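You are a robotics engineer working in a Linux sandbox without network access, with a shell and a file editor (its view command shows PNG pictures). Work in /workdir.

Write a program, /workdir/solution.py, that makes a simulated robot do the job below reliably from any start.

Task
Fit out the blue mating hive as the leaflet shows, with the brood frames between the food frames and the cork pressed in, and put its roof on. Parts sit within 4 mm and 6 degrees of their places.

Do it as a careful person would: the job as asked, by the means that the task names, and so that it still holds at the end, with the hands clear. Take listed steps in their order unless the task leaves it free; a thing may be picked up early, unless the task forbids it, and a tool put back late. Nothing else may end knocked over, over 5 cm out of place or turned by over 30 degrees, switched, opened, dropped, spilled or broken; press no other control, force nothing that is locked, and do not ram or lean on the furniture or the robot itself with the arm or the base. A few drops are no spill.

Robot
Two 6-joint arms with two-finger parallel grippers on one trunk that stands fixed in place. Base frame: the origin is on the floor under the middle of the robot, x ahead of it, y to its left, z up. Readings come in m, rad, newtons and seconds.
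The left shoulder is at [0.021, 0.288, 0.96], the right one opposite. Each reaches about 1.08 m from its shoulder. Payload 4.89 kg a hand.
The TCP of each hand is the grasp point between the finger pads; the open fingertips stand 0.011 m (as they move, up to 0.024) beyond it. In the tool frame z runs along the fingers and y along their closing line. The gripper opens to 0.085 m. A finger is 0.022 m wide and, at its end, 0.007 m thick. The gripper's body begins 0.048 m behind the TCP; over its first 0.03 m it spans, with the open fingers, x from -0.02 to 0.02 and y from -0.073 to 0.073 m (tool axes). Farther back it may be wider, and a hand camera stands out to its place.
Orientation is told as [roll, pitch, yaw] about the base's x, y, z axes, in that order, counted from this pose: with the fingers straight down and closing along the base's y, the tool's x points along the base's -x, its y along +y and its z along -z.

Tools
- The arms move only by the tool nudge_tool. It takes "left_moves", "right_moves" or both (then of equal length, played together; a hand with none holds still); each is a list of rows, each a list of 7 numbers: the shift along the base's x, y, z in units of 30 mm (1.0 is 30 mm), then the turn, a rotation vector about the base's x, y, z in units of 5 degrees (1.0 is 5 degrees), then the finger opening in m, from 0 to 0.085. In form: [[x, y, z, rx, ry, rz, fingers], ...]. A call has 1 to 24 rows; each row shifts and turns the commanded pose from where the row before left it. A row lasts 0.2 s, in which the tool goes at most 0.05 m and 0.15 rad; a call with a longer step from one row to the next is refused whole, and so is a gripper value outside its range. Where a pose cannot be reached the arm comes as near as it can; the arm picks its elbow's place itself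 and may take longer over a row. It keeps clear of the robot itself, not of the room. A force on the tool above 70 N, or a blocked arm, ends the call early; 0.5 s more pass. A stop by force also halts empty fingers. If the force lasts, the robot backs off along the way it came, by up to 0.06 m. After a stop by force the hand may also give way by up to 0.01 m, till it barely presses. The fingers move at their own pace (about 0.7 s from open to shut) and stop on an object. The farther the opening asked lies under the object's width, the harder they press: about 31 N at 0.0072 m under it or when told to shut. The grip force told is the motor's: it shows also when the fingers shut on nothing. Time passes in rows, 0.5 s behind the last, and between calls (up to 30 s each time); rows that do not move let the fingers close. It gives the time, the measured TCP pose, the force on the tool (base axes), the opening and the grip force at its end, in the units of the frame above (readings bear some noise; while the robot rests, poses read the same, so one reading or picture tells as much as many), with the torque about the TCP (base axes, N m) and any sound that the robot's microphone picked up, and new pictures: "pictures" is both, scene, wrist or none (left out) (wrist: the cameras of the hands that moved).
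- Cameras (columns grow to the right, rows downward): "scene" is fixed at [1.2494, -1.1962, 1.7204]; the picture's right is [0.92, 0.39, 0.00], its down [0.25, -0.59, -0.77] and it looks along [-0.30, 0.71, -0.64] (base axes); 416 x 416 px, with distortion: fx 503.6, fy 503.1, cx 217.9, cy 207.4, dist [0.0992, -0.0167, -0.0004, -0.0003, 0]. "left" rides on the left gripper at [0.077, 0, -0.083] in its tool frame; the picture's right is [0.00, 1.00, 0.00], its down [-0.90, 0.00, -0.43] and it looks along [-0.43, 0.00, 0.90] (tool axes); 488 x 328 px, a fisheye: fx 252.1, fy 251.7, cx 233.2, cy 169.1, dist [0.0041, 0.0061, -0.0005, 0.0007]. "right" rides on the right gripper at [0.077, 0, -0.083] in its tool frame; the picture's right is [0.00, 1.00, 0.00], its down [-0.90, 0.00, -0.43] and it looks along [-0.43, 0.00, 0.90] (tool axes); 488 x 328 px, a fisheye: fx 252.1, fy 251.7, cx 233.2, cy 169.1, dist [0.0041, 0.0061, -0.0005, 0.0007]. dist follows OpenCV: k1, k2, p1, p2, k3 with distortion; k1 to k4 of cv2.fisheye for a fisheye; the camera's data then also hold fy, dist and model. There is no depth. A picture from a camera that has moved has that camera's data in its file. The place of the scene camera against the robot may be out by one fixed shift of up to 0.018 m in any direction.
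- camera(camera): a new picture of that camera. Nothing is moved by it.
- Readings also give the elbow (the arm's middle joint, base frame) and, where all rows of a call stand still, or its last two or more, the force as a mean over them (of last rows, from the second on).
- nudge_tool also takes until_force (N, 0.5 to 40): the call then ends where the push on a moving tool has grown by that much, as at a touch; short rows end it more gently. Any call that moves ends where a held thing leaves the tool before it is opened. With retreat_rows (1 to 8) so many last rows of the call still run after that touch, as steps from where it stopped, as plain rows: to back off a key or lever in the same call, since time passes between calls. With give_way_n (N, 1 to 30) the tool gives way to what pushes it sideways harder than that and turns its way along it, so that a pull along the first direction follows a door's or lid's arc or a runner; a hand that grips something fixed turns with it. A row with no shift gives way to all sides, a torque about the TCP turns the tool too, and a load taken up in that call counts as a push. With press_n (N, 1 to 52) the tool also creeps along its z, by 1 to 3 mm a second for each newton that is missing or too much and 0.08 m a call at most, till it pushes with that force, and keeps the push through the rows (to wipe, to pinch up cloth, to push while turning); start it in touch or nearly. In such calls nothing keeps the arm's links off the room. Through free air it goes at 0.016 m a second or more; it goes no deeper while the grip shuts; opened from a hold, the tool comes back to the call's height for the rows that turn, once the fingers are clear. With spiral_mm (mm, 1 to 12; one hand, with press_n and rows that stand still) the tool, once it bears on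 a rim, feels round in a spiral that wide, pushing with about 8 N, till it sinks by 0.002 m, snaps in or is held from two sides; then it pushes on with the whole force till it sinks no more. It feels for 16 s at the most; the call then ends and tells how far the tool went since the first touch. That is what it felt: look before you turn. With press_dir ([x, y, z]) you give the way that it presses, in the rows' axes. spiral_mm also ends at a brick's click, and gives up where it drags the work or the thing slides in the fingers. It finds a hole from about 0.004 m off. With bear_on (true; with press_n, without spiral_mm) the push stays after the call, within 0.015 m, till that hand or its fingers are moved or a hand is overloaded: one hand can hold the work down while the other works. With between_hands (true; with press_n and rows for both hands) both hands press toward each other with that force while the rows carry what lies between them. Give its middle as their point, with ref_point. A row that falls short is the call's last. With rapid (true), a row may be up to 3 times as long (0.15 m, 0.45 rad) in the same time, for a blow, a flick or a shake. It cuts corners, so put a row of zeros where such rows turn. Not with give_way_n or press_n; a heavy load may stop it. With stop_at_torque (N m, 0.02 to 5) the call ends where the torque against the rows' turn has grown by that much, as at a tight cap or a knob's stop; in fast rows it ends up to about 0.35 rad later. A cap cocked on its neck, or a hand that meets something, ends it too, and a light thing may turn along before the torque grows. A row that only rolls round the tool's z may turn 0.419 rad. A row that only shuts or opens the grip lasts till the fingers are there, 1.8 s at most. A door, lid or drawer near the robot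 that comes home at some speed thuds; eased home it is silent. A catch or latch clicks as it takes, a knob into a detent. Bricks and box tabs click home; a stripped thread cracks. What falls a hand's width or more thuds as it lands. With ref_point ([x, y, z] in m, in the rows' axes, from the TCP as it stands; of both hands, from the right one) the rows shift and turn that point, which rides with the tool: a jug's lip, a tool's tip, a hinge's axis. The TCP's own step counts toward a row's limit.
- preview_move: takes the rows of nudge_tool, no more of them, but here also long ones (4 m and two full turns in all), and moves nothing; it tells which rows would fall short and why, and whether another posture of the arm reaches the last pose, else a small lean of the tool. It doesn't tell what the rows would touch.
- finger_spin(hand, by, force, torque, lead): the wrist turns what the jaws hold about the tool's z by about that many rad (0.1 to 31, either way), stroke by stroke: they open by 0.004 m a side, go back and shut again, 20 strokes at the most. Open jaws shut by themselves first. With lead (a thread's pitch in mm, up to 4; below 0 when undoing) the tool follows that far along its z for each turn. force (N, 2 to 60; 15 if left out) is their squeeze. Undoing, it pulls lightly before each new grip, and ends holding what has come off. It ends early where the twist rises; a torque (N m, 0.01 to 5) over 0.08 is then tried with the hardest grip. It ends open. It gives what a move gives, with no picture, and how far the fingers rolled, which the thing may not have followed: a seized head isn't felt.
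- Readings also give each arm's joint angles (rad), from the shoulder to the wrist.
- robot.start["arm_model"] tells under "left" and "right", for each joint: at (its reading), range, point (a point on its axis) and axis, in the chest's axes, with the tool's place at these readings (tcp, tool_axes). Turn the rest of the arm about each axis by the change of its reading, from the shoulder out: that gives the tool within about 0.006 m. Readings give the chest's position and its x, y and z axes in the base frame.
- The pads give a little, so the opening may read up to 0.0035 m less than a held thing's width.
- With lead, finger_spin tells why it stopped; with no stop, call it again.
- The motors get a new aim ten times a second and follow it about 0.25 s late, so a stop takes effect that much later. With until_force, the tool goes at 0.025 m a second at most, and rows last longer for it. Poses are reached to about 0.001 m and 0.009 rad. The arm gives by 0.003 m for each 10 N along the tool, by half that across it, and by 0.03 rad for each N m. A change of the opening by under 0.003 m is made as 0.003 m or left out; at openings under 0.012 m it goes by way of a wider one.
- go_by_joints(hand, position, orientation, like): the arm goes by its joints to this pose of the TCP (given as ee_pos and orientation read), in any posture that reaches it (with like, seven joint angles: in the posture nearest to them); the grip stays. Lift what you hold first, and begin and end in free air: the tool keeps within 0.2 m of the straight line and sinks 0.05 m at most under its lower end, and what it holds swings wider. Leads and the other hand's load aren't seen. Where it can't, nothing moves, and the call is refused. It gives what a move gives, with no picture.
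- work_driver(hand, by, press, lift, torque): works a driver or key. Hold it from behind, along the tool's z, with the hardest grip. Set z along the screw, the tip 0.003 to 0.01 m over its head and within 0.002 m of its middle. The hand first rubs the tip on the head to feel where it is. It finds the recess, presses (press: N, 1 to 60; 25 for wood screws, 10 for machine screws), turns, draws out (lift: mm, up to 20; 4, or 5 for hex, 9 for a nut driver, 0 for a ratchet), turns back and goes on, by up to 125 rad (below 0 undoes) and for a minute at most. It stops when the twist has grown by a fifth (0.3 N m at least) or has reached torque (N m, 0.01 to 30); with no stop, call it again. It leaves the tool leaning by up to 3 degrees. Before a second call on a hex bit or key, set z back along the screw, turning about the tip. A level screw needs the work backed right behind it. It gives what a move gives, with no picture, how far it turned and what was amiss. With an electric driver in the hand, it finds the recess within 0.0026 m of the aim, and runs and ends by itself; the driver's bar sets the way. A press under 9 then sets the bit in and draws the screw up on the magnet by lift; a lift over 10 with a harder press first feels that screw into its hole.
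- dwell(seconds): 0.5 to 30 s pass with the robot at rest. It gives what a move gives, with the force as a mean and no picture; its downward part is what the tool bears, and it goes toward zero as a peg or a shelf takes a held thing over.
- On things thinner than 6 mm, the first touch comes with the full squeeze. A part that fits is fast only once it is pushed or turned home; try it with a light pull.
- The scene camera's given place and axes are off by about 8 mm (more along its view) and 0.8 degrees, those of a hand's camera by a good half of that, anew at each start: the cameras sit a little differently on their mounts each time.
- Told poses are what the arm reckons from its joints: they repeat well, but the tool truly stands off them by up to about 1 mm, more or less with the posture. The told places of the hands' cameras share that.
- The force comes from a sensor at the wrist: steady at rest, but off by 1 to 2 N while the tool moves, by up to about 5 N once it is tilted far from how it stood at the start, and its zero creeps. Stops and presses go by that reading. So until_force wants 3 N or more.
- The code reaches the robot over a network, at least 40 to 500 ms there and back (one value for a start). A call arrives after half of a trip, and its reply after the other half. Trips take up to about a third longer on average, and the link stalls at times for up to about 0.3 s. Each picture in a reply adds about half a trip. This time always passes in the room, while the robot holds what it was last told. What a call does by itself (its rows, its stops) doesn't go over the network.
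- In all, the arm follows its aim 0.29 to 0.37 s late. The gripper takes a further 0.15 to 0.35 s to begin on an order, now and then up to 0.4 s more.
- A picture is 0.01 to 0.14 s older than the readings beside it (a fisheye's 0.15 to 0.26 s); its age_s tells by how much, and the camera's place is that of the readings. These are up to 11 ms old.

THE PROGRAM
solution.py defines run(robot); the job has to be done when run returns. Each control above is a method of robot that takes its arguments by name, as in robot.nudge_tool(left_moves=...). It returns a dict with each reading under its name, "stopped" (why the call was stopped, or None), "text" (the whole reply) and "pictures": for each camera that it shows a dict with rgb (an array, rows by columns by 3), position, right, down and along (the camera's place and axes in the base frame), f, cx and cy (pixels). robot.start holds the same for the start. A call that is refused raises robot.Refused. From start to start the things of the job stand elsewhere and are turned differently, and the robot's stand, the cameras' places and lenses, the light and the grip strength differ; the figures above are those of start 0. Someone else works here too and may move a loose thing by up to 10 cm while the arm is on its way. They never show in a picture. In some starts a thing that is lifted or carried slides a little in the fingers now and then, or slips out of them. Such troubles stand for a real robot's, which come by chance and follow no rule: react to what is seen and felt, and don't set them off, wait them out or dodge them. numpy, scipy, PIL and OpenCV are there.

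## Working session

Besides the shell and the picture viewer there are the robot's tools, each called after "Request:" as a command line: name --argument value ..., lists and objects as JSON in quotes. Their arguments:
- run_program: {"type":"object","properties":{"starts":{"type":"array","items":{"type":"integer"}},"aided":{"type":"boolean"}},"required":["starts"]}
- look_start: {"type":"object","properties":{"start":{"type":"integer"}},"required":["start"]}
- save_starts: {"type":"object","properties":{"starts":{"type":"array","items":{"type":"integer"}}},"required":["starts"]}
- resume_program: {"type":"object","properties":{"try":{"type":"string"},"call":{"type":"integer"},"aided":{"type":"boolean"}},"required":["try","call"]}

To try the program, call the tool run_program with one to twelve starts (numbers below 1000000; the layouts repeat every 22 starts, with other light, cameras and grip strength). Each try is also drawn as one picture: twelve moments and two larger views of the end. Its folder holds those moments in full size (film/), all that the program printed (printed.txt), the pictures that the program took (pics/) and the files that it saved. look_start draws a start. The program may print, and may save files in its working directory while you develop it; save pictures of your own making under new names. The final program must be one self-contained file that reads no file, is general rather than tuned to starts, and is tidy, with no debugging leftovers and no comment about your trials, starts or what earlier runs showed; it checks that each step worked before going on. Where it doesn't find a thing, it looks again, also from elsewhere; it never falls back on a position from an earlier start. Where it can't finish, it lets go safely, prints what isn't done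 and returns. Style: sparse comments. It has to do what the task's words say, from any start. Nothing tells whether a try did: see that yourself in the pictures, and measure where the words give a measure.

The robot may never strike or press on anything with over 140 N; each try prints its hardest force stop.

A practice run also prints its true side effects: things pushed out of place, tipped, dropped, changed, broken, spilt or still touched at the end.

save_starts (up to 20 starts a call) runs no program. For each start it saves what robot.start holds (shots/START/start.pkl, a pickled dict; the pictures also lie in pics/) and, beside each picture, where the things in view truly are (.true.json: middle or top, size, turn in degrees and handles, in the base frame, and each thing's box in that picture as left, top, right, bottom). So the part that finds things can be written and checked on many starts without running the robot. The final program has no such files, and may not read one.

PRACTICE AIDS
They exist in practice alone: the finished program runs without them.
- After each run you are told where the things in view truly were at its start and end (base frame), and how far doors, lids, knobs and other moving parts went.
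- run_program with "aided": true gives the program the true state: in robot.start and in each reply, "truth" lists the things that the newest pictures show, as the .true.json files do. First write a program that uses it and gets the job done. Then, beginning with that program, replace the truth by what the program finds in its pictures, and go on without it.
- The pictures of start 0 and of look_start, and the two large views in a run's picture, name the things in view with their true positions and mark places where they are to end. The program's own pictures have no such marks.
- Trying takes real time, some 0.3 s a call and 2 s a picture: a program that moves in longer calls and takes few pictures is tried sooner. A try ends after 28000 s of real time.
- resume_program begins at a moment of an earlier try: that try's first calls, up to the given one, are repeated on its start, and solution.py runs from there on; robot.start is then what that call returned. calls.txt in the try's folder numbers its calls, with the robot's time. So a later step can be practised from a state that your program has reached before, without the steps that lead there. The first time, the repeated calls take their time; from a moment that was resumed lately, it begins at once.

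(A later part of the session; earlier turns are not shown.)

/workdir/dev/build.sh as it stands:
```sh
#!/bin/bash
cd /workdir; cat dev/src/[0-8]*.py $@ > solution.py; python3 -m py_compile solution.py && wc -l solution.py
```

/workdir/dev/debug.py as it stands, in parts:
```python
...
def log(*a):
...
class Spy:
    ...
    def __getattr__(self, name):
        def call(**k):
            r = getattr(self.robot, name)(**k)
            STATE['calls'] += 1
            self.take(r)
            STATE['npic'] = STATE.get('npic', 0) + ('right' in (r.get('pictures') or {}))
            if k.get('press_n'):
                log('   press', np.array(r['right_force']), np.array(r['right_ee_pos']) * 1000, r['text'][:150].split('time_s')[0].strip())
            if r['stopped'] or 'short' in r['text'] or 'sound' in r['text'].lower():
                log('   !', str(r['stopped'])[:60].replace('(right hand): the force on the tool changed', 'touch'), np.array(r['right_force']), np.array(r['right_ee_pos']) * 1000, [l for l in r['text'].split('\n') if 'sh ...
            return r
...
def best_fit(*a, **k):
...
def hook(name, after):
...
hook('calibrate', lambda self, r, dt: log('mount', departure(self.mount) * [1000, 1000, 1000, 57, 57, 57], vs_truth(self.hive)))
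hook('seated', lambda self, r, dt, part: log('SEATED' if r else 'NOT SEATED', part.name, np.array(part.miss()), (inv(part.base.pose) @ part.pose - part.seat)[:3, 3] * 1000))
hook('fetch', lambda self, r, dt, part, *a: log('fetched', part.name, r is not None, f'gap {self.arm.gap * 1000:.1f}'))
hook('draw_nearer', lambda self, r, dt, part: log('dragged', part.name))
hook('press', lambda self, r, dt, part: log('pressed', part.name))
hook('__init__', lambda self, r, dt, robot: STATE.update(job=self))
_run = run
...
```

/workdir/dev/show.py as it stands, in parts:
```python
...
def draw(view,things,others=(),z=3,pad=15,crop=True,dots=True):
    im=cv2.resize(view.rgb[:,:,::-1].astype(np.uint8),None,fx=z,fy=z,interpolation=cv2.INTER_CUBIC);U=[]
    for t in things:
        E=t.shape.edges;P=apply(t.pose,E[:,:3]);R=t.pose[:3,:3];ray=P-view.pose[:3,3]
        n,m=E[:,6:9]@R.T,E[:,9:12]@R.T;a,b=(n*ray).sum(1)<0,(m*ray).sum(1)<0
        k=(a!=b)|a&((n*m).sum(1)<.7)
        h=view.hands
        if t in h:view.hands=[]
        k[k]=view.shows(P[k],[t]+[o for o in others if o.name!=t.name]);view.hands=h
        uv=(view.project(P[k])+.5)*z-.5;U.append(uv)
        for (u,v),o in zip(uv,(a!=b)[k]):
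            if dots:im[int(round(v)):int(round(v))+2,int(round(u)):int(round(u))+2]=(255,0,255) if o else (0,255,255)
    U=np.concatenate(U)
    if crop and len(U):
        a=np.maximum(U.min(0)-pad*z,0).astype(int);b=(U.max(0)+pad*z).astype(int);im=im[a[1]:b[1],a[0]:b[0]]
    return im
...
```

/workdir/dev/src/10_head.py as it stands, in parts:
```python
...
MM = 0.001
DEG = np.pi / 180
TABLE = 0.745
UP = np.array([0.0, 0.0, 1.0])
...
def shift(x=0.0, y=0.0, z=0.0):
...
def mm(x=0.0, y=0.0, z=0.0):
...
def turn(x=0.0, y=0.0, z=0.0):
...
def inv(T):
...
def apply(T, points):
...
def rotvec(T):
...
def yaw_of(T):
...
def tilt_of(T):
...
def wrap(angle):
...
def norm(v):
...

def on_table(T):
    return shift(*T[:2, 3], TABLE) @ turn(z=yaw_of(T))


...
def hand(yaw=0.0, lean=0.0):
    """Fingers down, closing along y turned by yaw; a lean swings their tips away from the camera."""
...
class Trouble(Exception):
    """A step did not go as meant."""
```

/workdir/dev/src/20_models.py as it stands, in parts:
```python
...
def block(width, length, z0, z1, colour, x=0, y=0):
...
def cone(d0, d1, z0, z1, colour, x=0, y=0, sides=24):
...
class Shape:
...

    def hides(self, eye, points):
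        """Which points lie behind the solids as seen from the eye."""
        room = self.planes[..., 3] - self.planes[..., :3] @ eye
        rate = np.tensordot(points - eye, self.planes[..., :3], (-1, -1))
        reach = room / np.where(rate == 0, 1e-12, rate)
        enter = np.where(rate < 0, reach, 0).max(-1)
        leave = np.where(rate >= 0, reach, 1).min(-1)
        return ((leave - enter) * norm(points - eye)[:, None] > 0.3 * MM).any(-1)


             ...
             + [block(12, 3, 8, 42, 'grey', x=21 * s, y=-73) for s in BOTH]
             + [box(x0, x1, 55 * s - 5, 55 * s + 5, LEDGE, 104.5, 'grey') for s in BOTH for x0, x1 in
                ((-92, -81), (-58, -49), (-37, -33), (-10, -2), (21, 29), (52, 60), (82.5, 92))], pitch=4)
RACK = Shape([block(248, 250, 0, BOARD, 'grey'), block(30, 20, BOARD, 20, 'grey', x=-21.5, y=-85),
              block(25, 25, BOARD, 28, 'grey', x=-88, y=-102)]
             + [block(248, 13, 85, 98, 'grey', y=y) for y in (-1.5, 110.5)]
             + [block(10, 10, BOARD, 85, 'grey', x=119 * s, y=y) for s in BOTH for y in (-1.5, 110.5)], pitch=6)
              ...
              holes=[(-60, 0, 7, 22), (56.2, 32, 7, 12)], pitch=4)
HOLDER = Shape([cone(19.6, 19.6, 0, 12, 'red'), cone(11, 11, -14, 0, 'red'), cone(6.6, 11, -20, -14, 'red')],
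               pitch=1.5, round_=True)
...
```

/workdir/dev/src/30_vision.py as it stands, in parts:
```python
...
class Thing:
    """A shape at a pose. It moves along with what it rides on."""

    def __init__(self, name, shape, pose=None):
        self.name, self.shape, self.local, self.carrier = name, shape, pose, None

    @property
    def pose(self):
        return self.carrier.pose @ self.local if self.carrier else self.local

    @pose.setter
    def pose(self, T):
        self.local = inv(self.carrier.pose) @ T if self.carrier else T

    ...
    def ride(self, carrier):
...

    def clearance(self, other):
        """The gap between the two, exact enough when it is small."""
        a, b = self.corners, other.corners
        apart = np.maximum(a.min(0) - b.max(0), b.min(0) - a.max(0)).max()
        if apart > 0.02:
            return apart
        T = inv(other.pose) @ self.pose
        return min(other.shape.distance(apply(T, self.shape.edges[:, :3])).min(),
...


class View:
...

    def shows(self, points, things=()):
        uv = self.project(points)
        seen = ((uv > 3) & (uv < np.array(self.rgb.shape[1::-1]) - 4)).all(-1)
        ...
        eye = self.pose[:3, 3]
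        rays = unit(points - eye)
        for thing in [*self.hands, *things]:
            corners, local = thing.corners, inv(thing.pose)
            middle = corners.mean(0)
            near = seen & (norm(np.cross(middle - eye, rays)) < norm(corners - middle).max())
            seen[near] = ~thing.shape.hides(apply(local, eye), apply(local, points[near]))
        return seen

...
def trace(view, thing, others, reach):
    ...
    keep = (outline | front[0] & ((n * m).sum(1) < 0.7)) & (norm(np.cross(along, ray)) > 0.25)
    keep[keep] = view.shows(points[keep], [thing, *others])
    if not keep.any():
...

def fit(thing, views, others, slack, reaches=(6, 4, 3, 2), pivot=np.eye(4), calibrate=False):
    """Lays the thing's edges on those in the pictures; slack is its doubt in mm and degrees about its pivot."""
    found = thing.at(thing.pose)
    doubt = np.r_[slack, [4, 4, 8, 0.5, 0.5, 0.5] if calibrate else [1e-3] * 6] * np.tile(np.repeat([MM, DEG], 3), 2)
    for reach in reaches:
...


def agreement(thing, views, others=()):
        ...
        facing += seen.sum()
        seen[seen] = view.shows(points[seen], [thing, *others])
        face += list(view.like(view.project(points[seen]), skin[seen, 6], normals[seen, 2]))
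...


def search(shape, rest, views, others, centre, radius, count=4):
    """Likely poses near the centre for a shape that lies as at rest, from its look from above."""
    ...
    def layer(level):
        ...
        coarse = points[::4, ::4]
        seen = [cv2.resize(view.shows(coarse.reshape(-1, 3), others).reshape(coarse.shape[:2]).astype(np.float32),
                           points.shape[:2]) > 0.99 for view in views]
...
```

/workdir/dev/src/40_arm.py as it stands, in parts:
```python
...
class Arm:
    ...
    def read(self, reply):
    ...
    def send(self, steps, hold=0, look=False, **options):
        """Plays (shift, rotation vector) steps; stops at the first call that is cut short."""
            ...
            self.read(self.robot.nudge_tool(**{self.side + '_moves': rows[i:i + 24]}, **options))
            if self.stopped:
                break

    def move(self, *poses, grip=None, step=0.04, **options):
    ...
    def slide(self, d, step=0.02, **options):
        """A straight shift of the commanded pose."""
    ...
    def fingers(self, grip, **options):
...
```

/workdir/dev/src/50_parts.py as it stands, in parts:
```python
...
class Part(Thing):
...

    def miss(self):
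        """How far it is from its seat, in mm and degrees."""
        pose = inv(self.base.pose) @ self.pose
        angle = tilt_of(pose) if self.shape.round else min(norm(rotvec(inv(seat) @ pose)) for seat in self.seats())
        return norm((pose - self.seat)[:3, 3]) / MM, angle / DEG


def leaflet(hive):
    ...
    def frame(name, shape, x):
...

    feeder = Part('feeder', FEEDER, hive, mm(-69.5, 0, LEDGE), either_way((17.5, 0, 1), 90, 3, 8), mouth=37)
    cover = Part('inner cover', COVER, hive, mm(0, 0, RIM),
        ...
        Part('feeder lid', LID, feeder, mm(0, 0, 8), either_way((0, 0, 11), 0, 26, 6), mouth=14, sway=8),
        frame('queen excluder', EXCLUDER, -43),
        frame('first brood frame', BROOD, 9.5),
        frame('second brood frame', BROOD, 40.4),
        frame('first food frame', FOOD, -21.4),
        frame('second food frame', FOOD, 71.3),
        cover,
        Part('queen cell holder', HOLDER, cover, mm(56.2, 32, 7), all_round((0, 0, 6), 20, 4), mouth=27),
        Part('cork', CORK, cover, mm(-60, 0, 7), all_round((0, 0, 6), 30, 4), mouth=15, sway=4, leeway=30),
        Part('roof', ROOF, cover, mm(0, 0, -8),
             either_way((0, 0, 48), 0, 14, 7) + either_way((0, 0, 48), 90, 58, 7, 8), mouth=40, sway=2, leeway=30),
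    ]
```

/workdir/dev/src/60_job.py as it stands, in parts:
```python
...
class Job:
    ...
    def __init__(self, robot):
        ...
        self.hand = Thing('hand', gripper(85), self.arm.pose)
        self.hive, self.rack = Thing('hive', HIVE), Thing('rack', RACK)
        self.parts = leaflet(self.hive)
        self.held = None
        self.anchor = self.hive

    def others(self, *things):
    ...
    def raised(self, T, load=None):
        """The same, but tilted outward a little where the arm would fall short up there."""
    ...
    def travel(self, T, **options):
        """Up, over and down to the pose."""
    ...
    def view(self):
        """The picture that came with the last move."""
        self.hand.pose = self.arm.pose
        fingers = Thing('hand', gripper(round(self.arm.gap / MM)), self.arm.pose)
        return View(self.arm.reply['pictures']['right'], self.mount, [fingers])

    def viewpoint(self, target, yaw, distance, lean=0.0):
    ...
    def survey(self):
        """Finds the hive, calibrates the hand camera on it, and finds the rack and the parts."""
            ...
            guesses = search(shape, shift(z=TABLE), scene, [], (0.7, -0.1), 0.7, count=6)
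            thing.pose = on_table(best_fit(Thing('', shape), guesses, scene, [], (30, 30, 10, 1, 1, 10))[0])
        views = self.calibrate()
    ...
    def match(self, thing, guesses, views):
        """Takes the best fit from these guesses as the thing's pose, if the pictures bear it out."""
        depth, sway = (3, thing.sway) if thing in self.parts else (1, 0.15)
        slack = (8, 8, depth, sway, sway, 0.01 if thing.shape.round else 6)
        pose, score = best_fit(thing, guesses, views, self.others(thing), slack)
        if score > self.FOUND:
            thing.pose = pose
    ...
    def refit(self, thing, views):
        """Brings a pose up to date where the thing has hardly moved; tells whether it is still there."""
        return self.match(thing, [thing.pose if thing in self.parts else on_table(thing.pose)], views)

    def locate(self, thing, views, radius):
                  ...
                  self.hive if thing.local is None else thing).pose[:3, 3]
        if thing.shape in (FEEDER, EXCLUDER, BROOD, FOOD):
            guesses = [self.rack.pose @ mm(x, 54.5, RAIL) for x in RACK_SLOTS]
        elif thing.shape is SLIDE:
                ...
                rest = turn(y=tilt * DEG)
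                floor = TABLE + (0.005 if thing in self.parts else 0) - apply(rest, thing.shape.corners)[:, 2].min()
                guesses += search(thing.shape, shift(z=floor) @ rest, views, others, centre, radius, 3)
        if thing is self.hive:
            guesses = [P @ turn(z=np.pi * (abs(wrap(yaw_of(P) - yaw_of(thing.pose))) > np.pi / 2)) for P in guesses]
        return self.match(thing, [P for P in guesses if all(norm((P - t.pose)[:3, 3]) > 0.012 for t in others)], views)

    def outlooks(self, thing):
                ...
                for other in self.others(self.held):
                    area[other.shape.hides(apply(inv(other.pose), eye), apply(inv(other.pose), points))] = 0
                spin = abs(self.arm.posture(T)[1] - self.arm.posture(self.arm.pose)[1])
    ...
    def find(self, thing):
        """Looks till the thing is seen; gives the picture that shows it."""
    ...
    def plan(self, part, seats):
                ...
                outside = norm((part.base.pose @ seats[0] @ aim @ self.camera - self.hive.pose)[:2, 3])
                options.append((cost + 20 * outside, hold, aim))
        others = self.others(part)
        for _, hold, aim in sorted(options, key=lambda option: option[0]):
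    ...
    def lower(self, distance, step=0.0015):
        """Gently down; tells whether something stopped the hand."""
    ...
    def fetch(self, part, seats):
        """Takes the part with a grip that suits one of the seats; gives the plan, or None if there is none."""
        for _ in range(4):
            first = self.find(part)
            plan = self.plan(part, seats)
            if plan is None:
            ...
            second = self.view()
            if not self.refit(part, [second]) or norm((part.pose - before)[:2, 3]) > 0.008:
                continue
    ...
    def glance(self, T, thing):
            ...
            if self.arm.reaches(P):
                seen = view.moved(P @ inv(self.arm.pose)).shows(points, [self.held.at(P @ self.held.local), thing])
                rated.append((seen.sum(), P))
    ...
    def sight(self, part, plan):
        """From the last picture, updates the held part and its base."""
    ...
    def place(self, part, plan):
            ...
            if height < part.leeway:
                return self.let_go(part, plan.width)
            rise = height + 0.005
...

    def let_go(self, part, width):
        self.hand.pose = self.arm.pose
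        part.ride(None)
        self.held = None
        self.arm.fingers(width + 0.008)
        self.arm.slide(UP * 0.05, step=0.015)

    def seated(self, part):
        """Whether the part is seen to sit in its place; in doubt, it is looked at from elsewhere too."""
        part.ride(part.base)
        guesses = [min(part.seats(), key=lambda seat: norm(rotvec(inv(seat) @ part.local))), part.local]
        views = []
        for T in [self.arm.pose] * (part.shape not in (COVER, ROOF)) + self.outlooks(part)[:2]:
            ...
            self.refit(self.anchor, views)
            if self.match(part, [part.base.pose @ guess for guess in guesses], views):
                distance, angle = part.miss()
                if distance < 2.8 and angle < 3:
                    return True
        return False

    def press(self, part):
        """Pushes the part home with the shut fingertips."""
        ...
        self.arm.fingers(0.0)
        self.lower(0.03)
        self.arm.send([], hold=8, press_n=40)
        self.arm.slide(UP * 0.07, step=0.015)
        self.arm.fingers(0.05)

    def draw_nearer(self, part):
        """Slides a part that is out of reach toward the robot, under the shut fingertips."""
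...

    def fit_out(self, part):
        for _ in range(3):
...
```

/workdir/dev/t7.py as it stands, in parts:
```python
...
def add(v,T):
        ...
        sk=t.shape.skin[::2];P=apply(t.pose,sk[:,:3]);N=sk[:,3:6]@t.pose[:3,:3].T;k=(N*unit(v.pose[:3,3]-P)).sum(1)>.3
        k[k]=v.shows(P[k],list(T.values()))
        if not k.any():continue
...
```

```bash
cd /workdir; python3 - <<'E'
import sys;sys.path.insert(0,'dev');from ed import sub
sub('10',("""def on_table(T):
    return shift(*T[:2, 3], TABLE) @ turn(z=yaw_of(T))
""","""def upright(T, z=TABLE):
    return shift(*T[:2, 3], z) @ turn(z=yaw_of(T))
"""))
sub('20',("((-92, -81), (-58, -49), (-37, -33), (-10, -2), (21, 29), (52, 60), (82.5, 92))","((-92, -80), (-58, -48.5), (-37, -32.5), (-9.7, -1.5), (21.2, 29.5), (52, 60.5), (82.6, 92))"),
("LEDGE, 104.5,","LEDGE, 105,"),
("[cone(19.6, 19.6, 0, 12, 'red'), cone(11, 11, -14, 0, 'red'), cone(6.6, 11, -20, -14, 'red')]","[cone(19.5, 19.5, 0, 11, 'red'), cone(11, 11, -15, 0, 'red'), cone(6.6, 11, -21, -15, 'red')]"),
("block(248, 13, 85, 98, 'grey', y=y)","block(248, 13, 85, 100, 'grey', y=y)"),
)
sub('30',
("""    \"\"\"A shape at a pose. It moves along with what it rides on.\"\"\"

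    def __init__(self, name, shape, pose=None):
        self.name, self.shape, self.local, self.carrier = name, shape, pose, None
""","""    \"\"\"A shape at a pose. It moves along with what it rides on. Its level is its height if it is known to sit flat.\"\"\"

    def __init__(self, name, shape, pose=None, level=None):
        self.name, self.shape, self.local, self.level, self.carrier = name, shape, pose, level, None
"""),
("""    def clearance(self, other):""","""    def hides(self, eye, points):
        local = inv(self.pose)
        return self.shape.hides(apply(local, eye), apply(local, points))

    def clearance(self, other):"""),
("""    def shows(self, points, things=()):
""","""    def shows(self, points, owner=None, others=()):
        \"\"\"Which points of the owner are in sight. What they merely touch does not hide them.\"\"\"
"""),
("""        for thing in [*self.hands, *things]:
            corners, local = thing.corners, inv(thing.pose)
""","""        for thing in [*self.hands, *others, *[owner] * bool(owner)]:
            corners = thing.corners
"""),
("seen[near] = ~thing.shape.hides(apply(local, eye), apply(local, points[near]))","seen[near] = ~thing.hides(eye, (points - rays * 0.003 * (thing in others))[near])"),
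("view.shows(points[keep], [thing, *others])","view.shows(points[keep], thing, others)"),
("view.shows(points[seen], [thing, *others])","view.shows(points[seen], thing, others)"),
("view.shows(coarse.reshape(-1, 3), others)","view.shows(coarse.reshape(-1, 3), None, others)"),
("pivot=np.eye(4), calibrate=False):","pivot=None, calibrate=False):"),
("""slack is its doubt in mm and degrees about its pivot.\"\"\"
    found = thing.at(thing.pose)
""","""slack is its doubt in mm and degrees, in the base's or the pivot's axes.\"\"\"
    found = thing.at(thing.pose)
    if pivot is None:
        pivot = inv(thing.pose) @ shift(*thing.pose[:3, 3])
"""),
)
sub('show.py',("v.shows(P[k]" if 0 else "view.shows(P[k],[t]+[o for o in others if o.name!=t.name])","view.shows(P[k],t,[o for o in others if o.name!=t.name])"))
sub('50',
("mm(-69.5, 0, LEDGE)","mm(-69.2, 0, LEDGE)"),("EXCLUDER, -43)","EXCLUDER, -42.8)"),("BROOD, 9.5","BROOD, 10"),("BROOD, 40.4","BROOD, 41"),("FOOD, -21.4","FOOD, -21"),("FOOD, 71.3","FOOD, 71.8"),
("mm(0, 0, -8)","mm(0, 0, -10)"),("mouth=40, sway=2, leeway=30)","mouth=30, sway=2)"),("mouth=15, sway=4, leeway=30)","mouth=15, leeway=5.5)"),("mouth=27)","mouth=28, leeway=5)"),
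("""    def miss(self):
        \"\"\"How far it is from its seat, in mm and degrees.\"\"\"
        pose = inv(self.base.pose) @ self.pose
        angle = tilt_of(pose) if self.shape.round else min(norm(rotvec(inv(seat) @ pose)) for seat in self.seats())
        return norm((pose - self.seat)[:3, 3]) / MM, angle / DEG
""","""    def nearest_seat(self):
        \"\"\"The way to sit that is most like its present pose, in the base frame.\"\"\"
        pose = inv(self.base.pose) @ self.pose
        seats = [self.seat @ turn(z=yaw_of(pose))] if self.shape.round else self.seats()
        return self.base.pose @ min(seats, key=lambda seat: norm(rotvec(inv(seat) @ pose)))

    def miss(self):
        \"\"\"How far its worst corner is from where it belongs.\"\"\"
        return norm(self.corners - apply(self.nearest_seat(), self.shape.corners)).max()
"""),
)
sub('40',("""            if self.stopped:
                break
""","""            if 'left the tool' in (self.stopped or ''):
                raise Trouble('it slipped out of the fingers')
            if self.stopped:
                break
"""))
sub('60',
("Thing('hive', HIVE), Thing('rack', RACK)","Thing('hive', HIVE, level=TABLE), Thing('rack', RACK, level=TABLE)"),
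("thing.pose = on_table(best_fit","thing.pose = upright(best_fit"),
("""        depth, sway = (3, thing.sway) if thing in self.parts else (1, 0.15)
        slack = (8, 8, depth, sway, sway, 0.01 if thing.shape.round else 6)
        pose, score = best_fit(thing, guesses, views, self.others(thing), slack)
""","""        if thing.level is None:
            slack = (8, 8, 1.5 if thing.shape.round else 3, thing.sway, thing.sway, 6)
        else:
            slack = (1.5, 1.5, 0.5, 0.15, 0.15, 0.7) if thing.carrier else (8, 8, 1, 0.15, 0.15, 6)
        pose, score = best_fit(thing, guesses, views, self.others(thing), slack)
"""),
("[thing.pose if thing in self.parts else on_table(thing.pose)]","[thing.pose if thing.level is None else upright(thing.pose, thing.level)]"),
("""        if thing.shape in (FEEDER, EXCLUDER, BROOD, FOOD):
""","""        if thing.level is not None:
            guesses = search(thing.shape, shift(z=thing.level), views, [], centre, radius, 3)
            if thing is not self.rack:
                guesses = [P @ turn(z=np.pi * (abs(wrap(yaw_of(P) - yaw_of(thing.pose))) > np.pi / 2)) for P in guesses]
            return self.match(thing, guesses, views)
        if thing.shape in (FEEDER, EXCLUDER, BROOD, FOOD):
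"""),
("""                floor = TABLE + (0.005 if thing in self.parts else 0) - apply(rest, thing.shape.corners)[:, 2].min()
                guesses += search(thing.shape, shift(z=floor) @ rest, views, others, centre, radius, 3)
        if thing is self.hive:
            guesses = [P @ turn(z=np.pi * (abs(wrap(yaw_of(P) - yaw_of(thing.pose))) > np.pi / 2)) for P in guesses]
""","""                floor = TABLE + 0.005 - apply(rest, thing.shape.corners)[:, 2].min()
                guesses += search(thing.shape, shift(z=floor) @ rest, views, others, centre, radius, 3)
            if thing.shape.round:
                on_board = [abs((inv(self.rack.pose) @ P)[:2, 3]).max() < 0.124 for P in guesses]
                guesses = [mm(z=BOARD * up - 5) @ P for P, up in zip(guesses, on_board)]
"""),
("area[other.shape.hides(apply(inv(other.pose), eye), apply(inv(other.pose), points))] = 0","area[other.hides(eye, points)] = 0"),
("""                options.append((cost + 20 * outside, hold, aim))
""","""                eye = (shift(z=0.045) @ pick @ self.camera)[:3, 3]
                hidden = sum(t.hides(eye, part.corners[::5]).mean() for t in (self.rack, self.hive)) * (part.shape in (LID, HOLDER, CORK))
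                options.append((cost + 20 * outside + 60 * hidden, hold, aim))
"""),
("""        for _ in range(4):
            first = self.find(part)
""","""        before = None
        for _ in range(4):
            first = self.find(part)
            stays = before is not None and norm((part.pose - before)[:2, 3]) < 0.003
"""),
("if not self.refit(part, [second]) or norm((part.pose - before)[:2, 3]) > 0.008:","if not (self.refit(part, [second]) or stays) or norm((part.pose - before)[:2, 3]) > 0.008:"),
("""                self.hand.pose = self.arm.pose
                part.ride(self.hand)
                part.local, self.held = inv(plan.grasp), part
""","""                self.hand.pose, self.source = self.arm.pose, part.pose
                part.ride(self.hand)
                part.local, part.level, self.held = inv(plan.grasp), None, part
"""),
("        self.held = None\n        self.anchor","        self.held = self.source = None\n        self.anchor"),
("shows(points, [self.held.at(P @ self.held.local), thing])","shows(points, thing, [self.held.at(P @ self.held.local)])"),
("return self.let_go(part, plan.width)","return self.let_go()"),
("""    def let_go(self, part, width):
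        self.hand.pose = self.arm.pose
        part.ride(None)
        self.held = None
        self.arm.fingers(width + 0.008)
        self.arm.slide(UP * 0.05, step=0.015)
""","""    def let_go(self):
        self.hand.pose = self.arm.pose
        self.held.ride(None)
        self.held = None
        self.arm.fingers(min(self.arm.gap + 0.008, 0.085))
        self.arm.slide(UP * 0.05, step=0.015)

    def put_back(self):
        \"\"\"Frees the hand: what it still holds goes back to where it was taken from.\"\"\"
        if self.held and self.arm.gap > self.arm.grip + 0.002 and 'left the tool' not in (self.arm.stopped or ''):
            T = self.source @ inv(self.held.local)
            self.travel(self.raised(T))
            self.lower(self.arm.pose[2, 3] - T[2, 3] + 0.005, step=0.003)
        if self.held:
            self.let_go()
"""),
("""        guesses = [min(part.seats(), key=lambda seat: norm(rotvec(inv(seat) @ part.local))), part.local]
""","""        guesses = [inv(part.base.pose) @ part.nearest_seat(), part.local]
"""),
("""            if self.match(part, [part.base.pose @ guess for guess in guesses], views):
                distance, angle = part.miss()
                if distance < 2.8 and angle < 3:
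                    return True
        return False
""","""            if self.match(part, [part.base.pose @ guess for guess in guesses], views) and part.miss() < 0.0045:
                part.level = part.nearest_seat()[2, 3]
                part.pose = upright(part.pose, part.level)
                return True
        return False
"""),
("""        self.lower(0.03)
        self.arm.send([], hold=8, press_n=40)
        self.arm.slide(UP * 0.07, step=0.015)
        self.arm.fingers(0.05)
""","""        above = self.arm.pose
        heights = []
        for aside in (0, 0.03):
            self.arm.move(shift(*self.hive.pose[:3, 1] * aside) @ above)
            self.lower(0.04)
            if not aside:
                self.arm.send([], hold=8, press_n=40)
                self.arm.slide(UP * 0.02, step=0.005)
                self.lower(0.03)
            heights.append(self.arm.pose[2, 3])
            self.arm.slide(UP * 0.03, step=0.01)
        self.arm.slide(UP * 0.03)
        self.arm.fingers(0.05)
        return heights[0] - heights[1]
"""),
)
s=open('dev/src/60_job.py').read()
s=s[:s.index("    def fit_out(self, part):")]+'''    def install(self, part):
        plan = self.fetch(part, part.seats())
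        if plan is None and part.shape is COVER:
            plan = self.fetch(part, [part.seat @ turn(z=k * np.pi / 12) for k in range(24)])
            self.place(part, plan)
            part.ride(self.hive)
            plan = self.fetch(part, part.seats())
        for _ in range(3):
            if plan is None and part.shape is ROOF:
                self.draw_nearer(part)
                plan = self.fetch(part, part.seats())
        if plan is None:
            raise Trouble(f'no grip reaches the {part.name}')
        self.place(part, plan)
        if part.shape is CORK:
            self.press(part)
        if not self.seated(part):
            raise Trouble(f'the {part.name} does not sit right')
        if part.shape is COVER:
            part.ride(None)
            self.hive.ride(part)
            self.anchor = part

    def fit_out(self, part):
        for tries_left in (2, 1, 0):
            try:
                return self.install(part)
            except Trouble:
                self.put_back()
                if not tries_left:
                    raise


def run(robot):
    job = Job(robot)
    job.survey()
    for part in job.parts:
        job.fit_out(part)
'''
open('dev/src/60_job.py','w').write(s)
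sub('debug.py',("np.array(part.miss())","round(part.miss() * 1000, 1)"),("log('pressed', part.name)","log('pressed', part.name, r)"),
("hook('__init__'","hook('install', lambda *a: None)\nhook('put_back', lambda self, r, dt: log('put back'))\nhook('__init__'"),
("if r['stopped'] or 'short' in r['text']","if r['stopped'] and 'force on the tool change' not in r['stopped'] or 'short' in r['text']"))
E
cat > dev/sum.py <<'E'
import sys,glob,re
for d in sorted(glob.glob('/workdir/runs/'+sys.argv[1]+'*')):
    out=[];txt=open(d+'/log.txt').read()
    for l in txt.split('\n'):
        c=l.split(']')[0][1:]
        if m:=re.search(r'fetched (.*) True',l):out.append('|'+''.join(w[:2] for w in m[1].split()[-3:]))
        elif m:=re.search(r'lower stopped (\w+) part-seat \[(.*?)\]',l):out.append('%.0f'%float(m[2].split()[2]))
        elif 'NOT SEATED' in l:out.append(f'NS@{c}')
        elif m:=re.search(r'install TROUBLE (.*)',l):out.append(f'<<{m[1]}@{c}>>')
        elif 'dragged' in l:out.append('drag')
        elif 'plan NONE' in l:out.append('noplan')
        elif '^locate' in l and int(c)>7:out.append(f'loc@{c}')
        elif m:=re.search(r'pressed cork (.*)',l):out.append('p%.1f'%(float(m[1])*1000))
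        elif 'out of reach' in l:out.append(f'OOR@{c}')
        elif 'sound' in l:out.append(f'snd@{c}')
        elif re.match(r'\w*Error',l):out.append(l[:80])
    print(d.split('/')[-1],' '.join(out),'DONE' if 'SEATED roof' in txt and 'Traceback' not in txt else 'FAILED')
E
dev/build.sh dev/debug.py
```

```text
1258 solution.py
```

Request:
run_program --starts '[0,1,3,7,10,14,17,20]' --aided true

```text
start 0: the program ran to its end; ended at 644 s after 245 calls; force stops 0; side effects: none; picture: runs/018_start0/film.png
truly, at the start (base frame, m): hive body middle [0.867, -0.251, 0.809], turned 109.0 degrees; frame feeder middle [0.721, -0.078, 0.813], turned -45.0 degrees; queen excluder middle [0.689, -0.045, 0.811], turned -45.0 degrees; food frame middle [0.581, 0.062, 0.814], turned -45.0 degrees; brood frame middle [0.636, 0.007, 0.814], turned -45.0 degrees; brood frame middle [0.664, -0.02, 0.814], turned -45.0 degrees; food frame middle [0.609, 0.035, 0.814], turned -45.0 degrees; feeder lid middle [0.643, -0.207, 0.763], turned -22.0 degrees; entrance slide middle [0.54, -0.094, 0.786], turned -45.0 degrees; inner cover middle [0.978, -0.548, 0.765], turned -48.0 degrees; queen cell holder middle [0.45, -0.058, 0.769], turned -98.0 degrees; hive roof middle [1.101, -0.437, 0.782], turned -48.0 degrees; vent cork middle [0.509, -0.014, 0.762], turned -45.0 degrees; frame rack middle [0.615, -0.049, 0.795], turned -45.0 degrees
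truly, at the end (base frame, m): hive body middle [0.866, -0.251, 0.809], turned 109.0 degrees; frame feeder middle [0.877, -0.322, 0.817], turned 109.0 degrees; queen excluder middle [0.869, -0.296, 0.815], turned 109.0 degrees; food frame middle [0.831, -0.187, 0.818], turned 109.0 degrees; brood frame middle [0.84, -0.217, 0.818], turned 109.0 degrees; brood frame middle [0.85, -0.246, 0.818], turned 109.0 degrees; food frame middle [0.861, -0.275, 0.818], turned 108.0 degrees; feeder lid middle [0.878, -0.322, 0.856], turned 109.0 degrees; entrance slide middle [0.919, -0.233, 0.788], turned 109.0 degrees; inner cover middle [0.855, -0.255, 0.881], turned 109.0 degrees; queen cell holder middle [0.807, -0.212, 0.875], turned 11.0 degrees; hive roof middle [1.101, -0.437, 0.782], turned -48.0 degrees; vent cork middle [0.874, -0.312, 0.882], turned 95.0 degrees; roof board middle [1.044, -0.489, 0.749], turned -48.0 degrees; leaflet middle [1.133, -0.074, 0.878], turned -27.0 degrees
EXC the roof is out of reach

start 1: the program ran to its end; ended at 626 s after 261 calls; force stops 0; side effects: none; picture: runs/018_start1/film.png
truly, at the start (base frame, m): hive body middle [0.851, -0.188, 0.809], turned 147.0 degrees; frame feeder middle [0.721, -0.078, 0.813], turned -45.0 degrees; queen excluder middle [0.689, -0.045, 0.811], turned -45.0 degrees; food frame middle [0.581, 0.062, 0.814], turned -45.0 degrees; brood frame middle [0.636, 0.007, 0.814], turned -45.0 degrees; brood frame middle [0.664, -0.02, 0.814], turned -45.0 degrees; food frame middle [0.609, 0.035, 0.814], turned -45.0 degrees; feeder lid middle [0.6, -0.199, 0.764], turned 145.0 degrees; entrance slide middle [0.54, -0.094, 0.786], turned -45.0 degrees; inner cover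 middle [1.065, -0.603, 0.765], turned -23.0 degrees; queen cell holder middle [0.614, -0.097, 0.769], turned 24.0 degrees; hive roof middle [1.13, -0.45, 0.782], turned -23.0 degrees; vent cork middle [0.509, -0.014, 0.762], turned -45.0 degrees; frame rack middle [0.615, -0.049, 0.795], turned -45.0 degrees
truly, at the end (base frame, m): hive body middle [0.85, -0.189, 0.809], turned 147.0 degrees; frame feeder middle [0.902, -0.237, 0.817], turned 147.0 degrees; queen excluder middle [0.879, -0.223, 0.815], turned 146.0 degrees; food frame middle [0.784, -0.16, 0.818], turned 147.0 degrees; brood frame middle [0.808, -0.178, 0.818], turned 146.0 degrees; brood frame middle [0.836, -0.194, 0.818], turned 146.0 degrees; food frame middle [0.861, -0.21, 0.818], turned 147.0 degrees; feeder lid middle [0.902, -0.237, 0.856], turned -33.0 degrees; entrance slide middle [0.881, -0.143, 0.788], turned 147.0 degrees; inner cover middle [1.068, -0.601, 0.765], turned -23.0 degrees; queen cell holder middle [0.613, -0.097, 0.769], turned 24.0 degrees; hive roof middle [1.13, -0.45, 0.782], turned -23.0 degrees; vent cork middle [0.509, -0.014, 0.762], turned -45.0 degrees; roof board middle [1.1, -0.522, 0.749], turned -23.0 degrees
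EXC 'NoneType' object has no attribute 'seat'

start 3: the program ran to its end; ended at 595 s after 238 calls; force stops 0; side effects: none; picture: runs/018_start3/film.png
truly, at the start (base frame, m): hive body middle [0.862, -0.239, 0.809], turned 157.0 degrees; frame feeder middle [0.704, -0.073, 0.813], turned -44.0 degrees; queen excluder middle [0.671, -0.041, 0.811], turned -44.0 degrees; food frame middle [0.561, 0.064, 0.814], turned -44.0 degrees; brood frame middle [0.617, 0.01, 0.814], turned -44.0 degrees; brood frame middle [0.646, -0.017, 0.814], turned -44.0 degrees; food frame middle [0.589, 0.037, 0.814], turned -44.0 degrees; feeder lid middle [0.542, -0.16, 0.764], turned -33.0 degrees; entrance slide middle [0.523, -0.093, 0.786], turned -44.0 degrees; inner cover middle [0.957, -0.573, 0.765], turned -38.0 degrees; queen cell holder middle [0.54, -0.06, 0.769], turned -168.0 degrees; hive roof middle [1.11, -0.457, 0.782], turned -49.0 degrees; vent cork middle [0.491, -0.014, 0.762], turned -44.0 degrees; frame rack middle [0.597, -0.047, 0.795], turned -44.0 degrees
truly, at the end (base frame, m): hive body middle [0.862, -0.24, 0.809], turned 157.0 degrees; frame feeder middle [0.92, -0.279, 0.817], turned 157.0 degrees; queen excluder middle [0.896, -0.269, 0.815], turned 157.0 degrees; food frame middle [0.791, -0.223, 0.818], turned 157.0 degrees; brood frame middle [0.847, -0.249, 0.818], turned 157.0 degrees; brood frame middle [0.819, -0.236, 0.818], turned 157.0 degrees; food frame middle [0.876, -0.26, 0.818], turned 157.0 degrees; feeder lid middle [0.92, -0.28, 0.856], turned -23.0 degrees; entrance slide middle [0.884, -0.189, 0.788], turned 157.0 degrees; inner cover middle [0.857, -0.251, 0.881], turned 157.0 degrees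; queen cell holder middle [0.793, -0.258, 0.875], turned 4.0 degrees; hive roof middle [1.11, -0.457, 0.782], turned -49.0 degrees; vent cork middle [0.912, -0.275, 0.882], turned 114.0 degrees; roof board middle [1.052, -0.509, 0.749], turned -49.0 degrees; leaflet middle [1.165, -0.086, 0.878], turned -30.0 degrees
EXC the roof is out of reach

start 7: the program ran to its end; ended at 216 s after 47 calls; force stops 0; side effects: none; picture: runs/018_start7/film.png
truly, at the start (base frame, m): hive body middle [0.857, -0.16, 0.809], turned 82.0 degrees; frame feeder middle [0.733, -0.03, 0.813], turned -46.0 degrees; queen excluder middle [0.701, 0.003, 0.811], turned -46.0 degrees; food frame middle [0.595, 0.111, 0.814], turned -46.0 degrees; brood frame middle [0.649, 0.056, 0.814], turned -46.0 degrees; brood frame middle [0.677, 0.028, 0.814], turned -46.0 degrees; food frame middle [0.622, 0.084, 0.814], turned -46.0 degrees; feeder lid middle [0.595, -0.169, 0.762], turned 131.0 degrees; entrance slide middle [0.551, -0.045, 0.786], turned -46.0 degrees; inner cover middle [1.007, -0.481, 0.765], turned -61.0 degrees; queen cell holder middle [0.563, -0.096, 0.769], turned -97.0 degrees; hive roof middle [1.099, -0.284, 0.782], turned -50.0 degrees; vent cork middle [0.522, 0.036, 0.762], turned -46.0 degrees; frame rack middle [0.628, -0.001, 0.795], turned -46.0 degrees
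truly, at the end (base frame, m): hive body middle [0.857, -0.16, 0.809], turned 82.0 degrees; frame feeder middle [0.733, -0.03, 0.813], turned -46.0 degrees; queen excluder middle [0.701, 0.003, 0.811], turned -46.0 degrees; food frame middle [0.595, 0.111, 0.814], turned -46.0 degrees; brood frame middle [0.649, 0.056, 0.814], turned -46.0 degrees; brood frame middle [0.677, 0.028, 0.814], turned -46.0 degrees; food frame middle [0.622, 0.084, 0.814], turned -46.0 degrees; feeder lid middle [0.595, -0.169, 0.762], turned 131.0 degrees; entrance slide middle [0.976, -0.168, 0.747], turned 137.0 degrees; inner cover middle [1.007, -0.481, 0.765], turned -61.0 degrees; queen cell holder middle [0.563, -0.096, 0.769], turned -97.0 degrees; hive roof middle [1.099, -0.284, 0.782], turned -50.0 degrees; vent cork middle [0.522, 0.036, 0.762], turned -46.0 degrees; frame rack middle [0.628, -0.001, 0.795], turned -46.0 degrees
EXC the entrance slide was not found

start 10: the program ran to its end; ended at 623 s after 240 calls; force stops 0; side effects: none; picture: runs/018_start10/film.png
truly, at the start (base frame, m): hive body middle [0.883, -0.209, 0.809], turned 34.0 degrees; frame feeder middle [0.721, -0.078, 0.813], turned -45.0 degrees; queen excluder middle [0.689, -0.045, 0.811], turned -45.0 degrees; food frame middle [0.581, 0.062, 0.814], turned -45.0 degrees; brood frame middle [0.636, 0.007, 0.814], turned -45.0 degrees; brood frame middle [0.664, -0.02, 0.814], turned -45.0 degrees; food frame middle [0.609, 0.035, 0.814], turned -45.0 degrees; feeder lid middle [0.581, -0.14, 0.764], turned -41.0 degrees; entrance slide middle [0.54, -0.094, 0.786], turned -45.0 degrees; inner cover middle [0.94, -0.515, 0.765], turned 140.0 degrees; queen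 cell holder middle [0.458, -0.037, 0.769], turned -49.0 degrees; hive roof middle [1.089, -0.35, 0.78], turned 163.0 degrees; vent cork middle [0.526, -0.011, 0.762], turned 20.0 degrees; frame rack middle [0.615, -0.049, 0.795], turned -45.0 degrees
truly, at the end (base frame, m): hive body middle [0.883, -0.209, 0.809], turned 34.0 degrees; frame feeder middle [0.817, -0.237, 0.817], turned 34.0 degrees; queen excluder middle [0.839, -0.221, 0.815], turned 34.0 degrees; food frame middle [0.935, -0.158, 0.818], turned -146.0 degrees; brood frame middle [0.884, -0.193, 0.818], turned 33.0 degrees; brood frame middle [0.909, -0.175, 0.818], turned 34.0 degrees; food frame middle [0.858, -0.21, 0.818], turned 34.0 degrees; feeder lid middle [0.817, -0.237, 0.856], turned 34.0 degrees; entrance slide middle [0.914, -0.256, 0.788], turned 34.0 degrees; inner cover middle [0.876, -0.198, 0.881], turned 34.0 degrees; queen cell holder middle [0.905, -0.141, 0.875], turned 76.0 degrees; hive roof middle [1.089, -0.35, 0.78], turned 163.0 degrees; vent cork middle [0.826, -0.232, 0.882], turned 55.0 degrees; roof board middle [1.065, -0.479, 0.749], turned -43.0 degrees; leaflet middle [1.082, 0.002, 0.878], turned -48.0 degrees
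EXC the roof is out of reach

start 14: the program ran to its end; ended at 630 s after 241 calls; force stops 0; side effects: none; picture: runs/018_start14/film.png
truly, at the start (base frame, m): hive body middle [0.838, -0.313, 0.809], turned 67.0 degrees; frame feeder middle [0.721, -0.148, 0.813], turned -45.0 degrees; queen excluder middle [0.689, -0.116, 0.811], turned -45.0 degrees; food frame middle [0.581, -0.008, 0.814], turned -45.0 degrees; brood frame middle [0.636, -0.064, 0.814], turned -45.0 degrees; brood frame middle [0.664, -0.091, 0.814], turned -45.0 degrees; food frame middle [0.609, -0.036, 0.814], turned -45.0 degrees; feeder lid middle [0.631, -0.247, 0.764], turned 168.0 degrees; entrance slide middle [0.54, -0.165, 0.786], turned -45.0 degrees; inner cover middle [0.989, -0.639, 0.765], turned -45.0 degrees; queen cell holder middle [0.433, -0.103, 0.753], turned 36.0 degrees; hive roof middle [1.107, -0.522, 0.782], turned -45.0 degrees; vent cork middle [0.509, -0.085, 0.762], turned -45.0 degrees; frame rack middle [0.615, -0.12, 0.795], turned -45.0 degrees
truly, at the end (base frame, m): hive body middle [0.836, -0.312, 0.809], turned 68.0 degrees; frame feeder middle [0.798, -0.372, 0.817], turned 68.0 degrees; queen excluder middle [0.808, -0.347, 0.815], turned 68.0 degrees; food frame middle [0.851, -0.241, 0.818], turned 68.0 degrees; brood frame middle [0.841, -0.269, 0.818], turned 67.0 degrees; brood frame middle [0.829, -0.298, 0.818], turned 68.0 degrees; food frame middle [0.816, -0.327, 0.818], turned 68.0 degrees; feeder lid middle [0.797, -0.372, 0.856], turned -112.0 degrees; entrance slide middle [0.888, -0.333, 0.788], turned 68.0 degrees; inner cover middle [0.825, -0.308, 0.881], turned 68.0 degrees; queen cell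 holder middle [0.817, -0.243, 0.875], turned -56.0 degrees; hive roof middle [1.107, -0.522, 0.782], turned -45.0 degrees; vent cork middle [0.802, -0.363, 0.882], turned 24.0 degrees; roof board middle [1.052, -0.577, 0.749], turned -45.0 degrees; leaflet middle [1.103, -0.187, 0.878], turned -46.0 degrees
EXC the roof is out of reach

start 17: the program ran to its end; ended at 544 s after 201 calls; force stops 0; side effects: none; picture: runs/018_start17/film.png
truly, at the start (base frame, m): hive body middle [0.747, -0.303, 0.809], turned 32.0 degrees; frame feeder middle [0.686, -0.113, 0.813], turned -45.0 degrees; queen excluder middle [0.653, -0.08, 0.811], turned -45.0 degrees; food frame middle [0.546, 0.027, 0.814], turned -45.0 degrees; brood frame middle [0.601, -0.028, 0.814], turned -45.0 degrees; brood frame middle [0.629, -0.056, 0.814], turned -45.0 degrees; food frame middle [0.573, -0.001, 0.814], turned -45.0 degrees; feeder lid middle [0.515, -0.215, 0.763], turned -53.0 degrees; entrance slide middle [0.504, -0.129, 0.786], turned -45.0 degrees; inner cover middle [0.882, -0.564, 0.765], turned 136.0 degrees; queen cell holder middle [0.693, 0.014, 0.761], turned -128.0 degrees; hive roof middle [1.04, -0.441, 0.782], turned -46.0 degrees; vent cork middle [0.474, -0.049, 0.762], turned -45.0 degrees; frame rack middle [0.58, -0.085, 0.795], turned -45.0 degrees
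truly, at the end (base frame, m): hive body middle [0.746, -0.303, 0.809], turned 31.0 degrees; frame feeder middle [0.68, -0.329, 0.817], turned 31.0 degrees; queen excluder middle [0.702, -0.314, 0.815], turned 32.0 degrees; food frame middle [0.8, -0.254, 0.818], turned 32.0 degrees; brood frame middle [0.774, -0.27, 0.818], turned 31.0 degrees; brood frame middle [0.748, -0.286, 0.818], turned 32.0 degrees; food frame middle [0.721, -0.302, 0.818], turned 32.0 degrees; feeder lid middle [0.68, -0.329, 0.856], turned 31.0 degrees; entrance slide middle [0.775, -0.35, 0.788], turned 32.0 degrees; inner cover middle [0.74, -0.291, 0.881], turned 31.0 degrees; queen cell holder middle [0.693, 0.014, 0.761], turned -128.0 degrees; hive roof middle [1.04, -0.441, 0.782], turned -46.0 degrees; vent cork middle [0.474, -0.049, 0.762], turned -45.0 degrees
EXC the arm did not get where it was sent

start 20: the program ran to its end; ended at 165 s after 54 calls; force stops 0; side effects: none; picture: runs/018_start20/film.png
truly, at the start (base frame, m): hive body middle [0.81, -0.406, 0.809], turned 27.0 degrees; frame feeder middle [0.681, -0.19, 0.813], turned -43.0 degrees; queen excluder middle [0.647, -0.158, 0.811], turned -43.0 degrees; food frame middle [0.536, -0.055, 0.814], turned -43.0 degrees; brood frame middle [0.593, -0.108, 0.814], turned -43.0 degrees; brood frame middle [0.622, -0.134, 0.814], turned -43.0 degrees; food frame middle [0.565, -0.081, 0.814], turned -43.0 degrees; feeder lid middle [0.6, -0.27, 0.764], turned 138.0 degrees; entrance slide middle [0.5, -0.212, 0.786], turned -43.0 degrees; inner cover middle [0.932, -0.643, 0.765], turned 132.0 degrees; queen cell holder middle [0.562, -0.216, 0.769], turned 61.0 degrees; hive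 roof middle [1.093, -0.55, 0.782], turned -57.0 degrees; vent cork middle [0.467, -0.133, 0.762], turned -43.0 degrees; frame rack middle [0.574, -0.165, 0.795], turned -43.0 degrees
truly, at the end (base frame, m): hive body middle [0.81, -0.406, 0.809], turned 27.0 degrees; frame feeder middle [0.742, -0.427, 0.817], turned 27.0 degrees; queen excluder middle [0.647, -0.158, 0.811], turned -43.0 degrees; food frame middle [0.536, -0.055, 0.814], turned -43.0 degrees; brood frame middle [0.593, -0.108, 0.814], turned -43.0 degrees; brood frame middle [0.622, -0.134, 0.814], turned -43.0 degrees; food frame middle [0.565, -0.081, 0.814], turned -43.0 degrees; feeder lid middle [0.6, -0.27, 0.764], turned 138.0 degrees; entrance slide middle [0.835, -0.455, 0.788], turned 28.0 degrees; inner cover middle [0.932, -0.643, 0.765], turned 132.0 degrees; queen cell holder middle [0.562, -0.216, 0.769], turned 61.0 degrees; hive roof middle [1.093, -0.55, 0.782], turned -57.0 degrees; vent cork middle [0.467, -0.133, 0.762], turned -43.0 degrees; frame rack middle [0.574, -0.165, 0.795], turned -43.0 degrees
EXC no grip reaches the feeder lid
```

```bash
cd /workdir; python3 dev/sum.py 018
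```

```text
018_start0 |ensl 24 |fe -0 |feli 1 |quex 0 |fibrfr -0 |sebrfr 29 28 5 0 |fifofr 1 |sefofr 4 1 |inco 1 |quceho -2 |co 1 p12.4 noplan OOR@243 <<the roof is out of reach@243>> noplan OOR@244 <<the roof is out of reach@244>> noplan OOR@245 <<the roof is out of reach@245>> OOR@   raise Trouble(f'the {part.name} is out of reach') OOR@run_path>.Trouble: the roof is out of reach FAILED
018_start1 |ensl 24 |fe -0 |feli 0 |quex 5 5 -1 |fibrfr 5 3 -0 |sebrfr 5 -0 |fifofr 6 4 4 5 0 |sefofr 5 0 noplan |inco 5 5 5 5 5 5 5 5 5 5 <<the inner cover does not go in@253>> -109 noplan noplan AttributeError: 'NoneType' object has no attribute 'seat' FAILED
018_start10 |ensl 23 |fe 7 7 0 |feli 1 |quex -0 |fibrfr 5 0 |sebrfr 0 |fifofr 0 |sefofr 0 |inco -2 |quceho -1 |co 7 7 2 p12.2 noplan OOR@238 <<the roof is out of reach@238>> noplan OOR@239 <<the roof is out of reach@239>> noplan OOR@240 <<the roof is out of reach@240>> OOR@   raise Trouble(f'the {part.name} is out of reach') OOR@run_path>.Trouble: the roof is out of reach FAILED
018_start14 |ensl 24 |fe 0 |feli 1 |quex -0 |fibrfr -0 |sebrfr 5 6 5 6 0 |fifofr 0 |sefofr 1 |inco -0 |quceho -2 |co -0 p12.2 noplan OOR@239 <<the roof is out of reach@239>> noplan OOR@240 <<the roof is out of reach@240>> noplan OOR@241 <<the roof is out of reach@241>> OOR@   raise Trouble(f'the {part.name} is out of reach') OOR@run_path>.Trouble: the roof is out of reach FAILED
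018_start17 |ensl 24 |fe 6 8 0 |feli 1 |quex 0 |fibrfr 5 0 |sebrfr 0 |fifofr 0 |sefofr 5 1 |inco 2 4 1 loc@191 loc@193 OOR@195 loc@197 OOR@198 <<the arm did not get where it was sent@199>> OOR@200 <<the arm did not get where it was sent@200>> OOR@201 <<the arm did not get where it was sent@201>> FAILED
018_start20 OOR@9 |ensl 24 |fe 6 6 0 noplan <<no grip reaches the feeder lid@52>> noplan <<no grip reaches the feeder lid@53>> noplan <<no grip reaches the feeder lid@54>> FAILED
018_start3 |ensl 24 |fe 1 |feli 0 |quex 1 |fibrfr 5 1 |sebrfr 6 -1 |fifofr 1 |sefofr 5 0 |inco 1 |quceho -1 |co 1 p12.3 noplan OOR@236 <<the roof is out of reach@236>> noplan OOR@237 <<the roof is out of reach@237>> noplan OOR@238 <<the roof is out of reach@238>> OOR@   raise Trouble(f'the {part.name} is out of reach') OOR@run_path>.Trouble: the roof is out of reach FAILED
018_start7 |ensl <<it slipped out of the fingers@14>> OOR@16 loc@18 loc@19 loc@20 loc@22 loc@23 loc@24 loc@26 loc@28 loc@29 loc@31 loc@32 <<the entrance slide was not found@32>> loc@33 loc@34 loc@35 loc@37 loc@38 loc@39 loc@41 loc@43 loc@44 loc@46 loc@47 <<the entrance slide was not found@47>> FAILED
```

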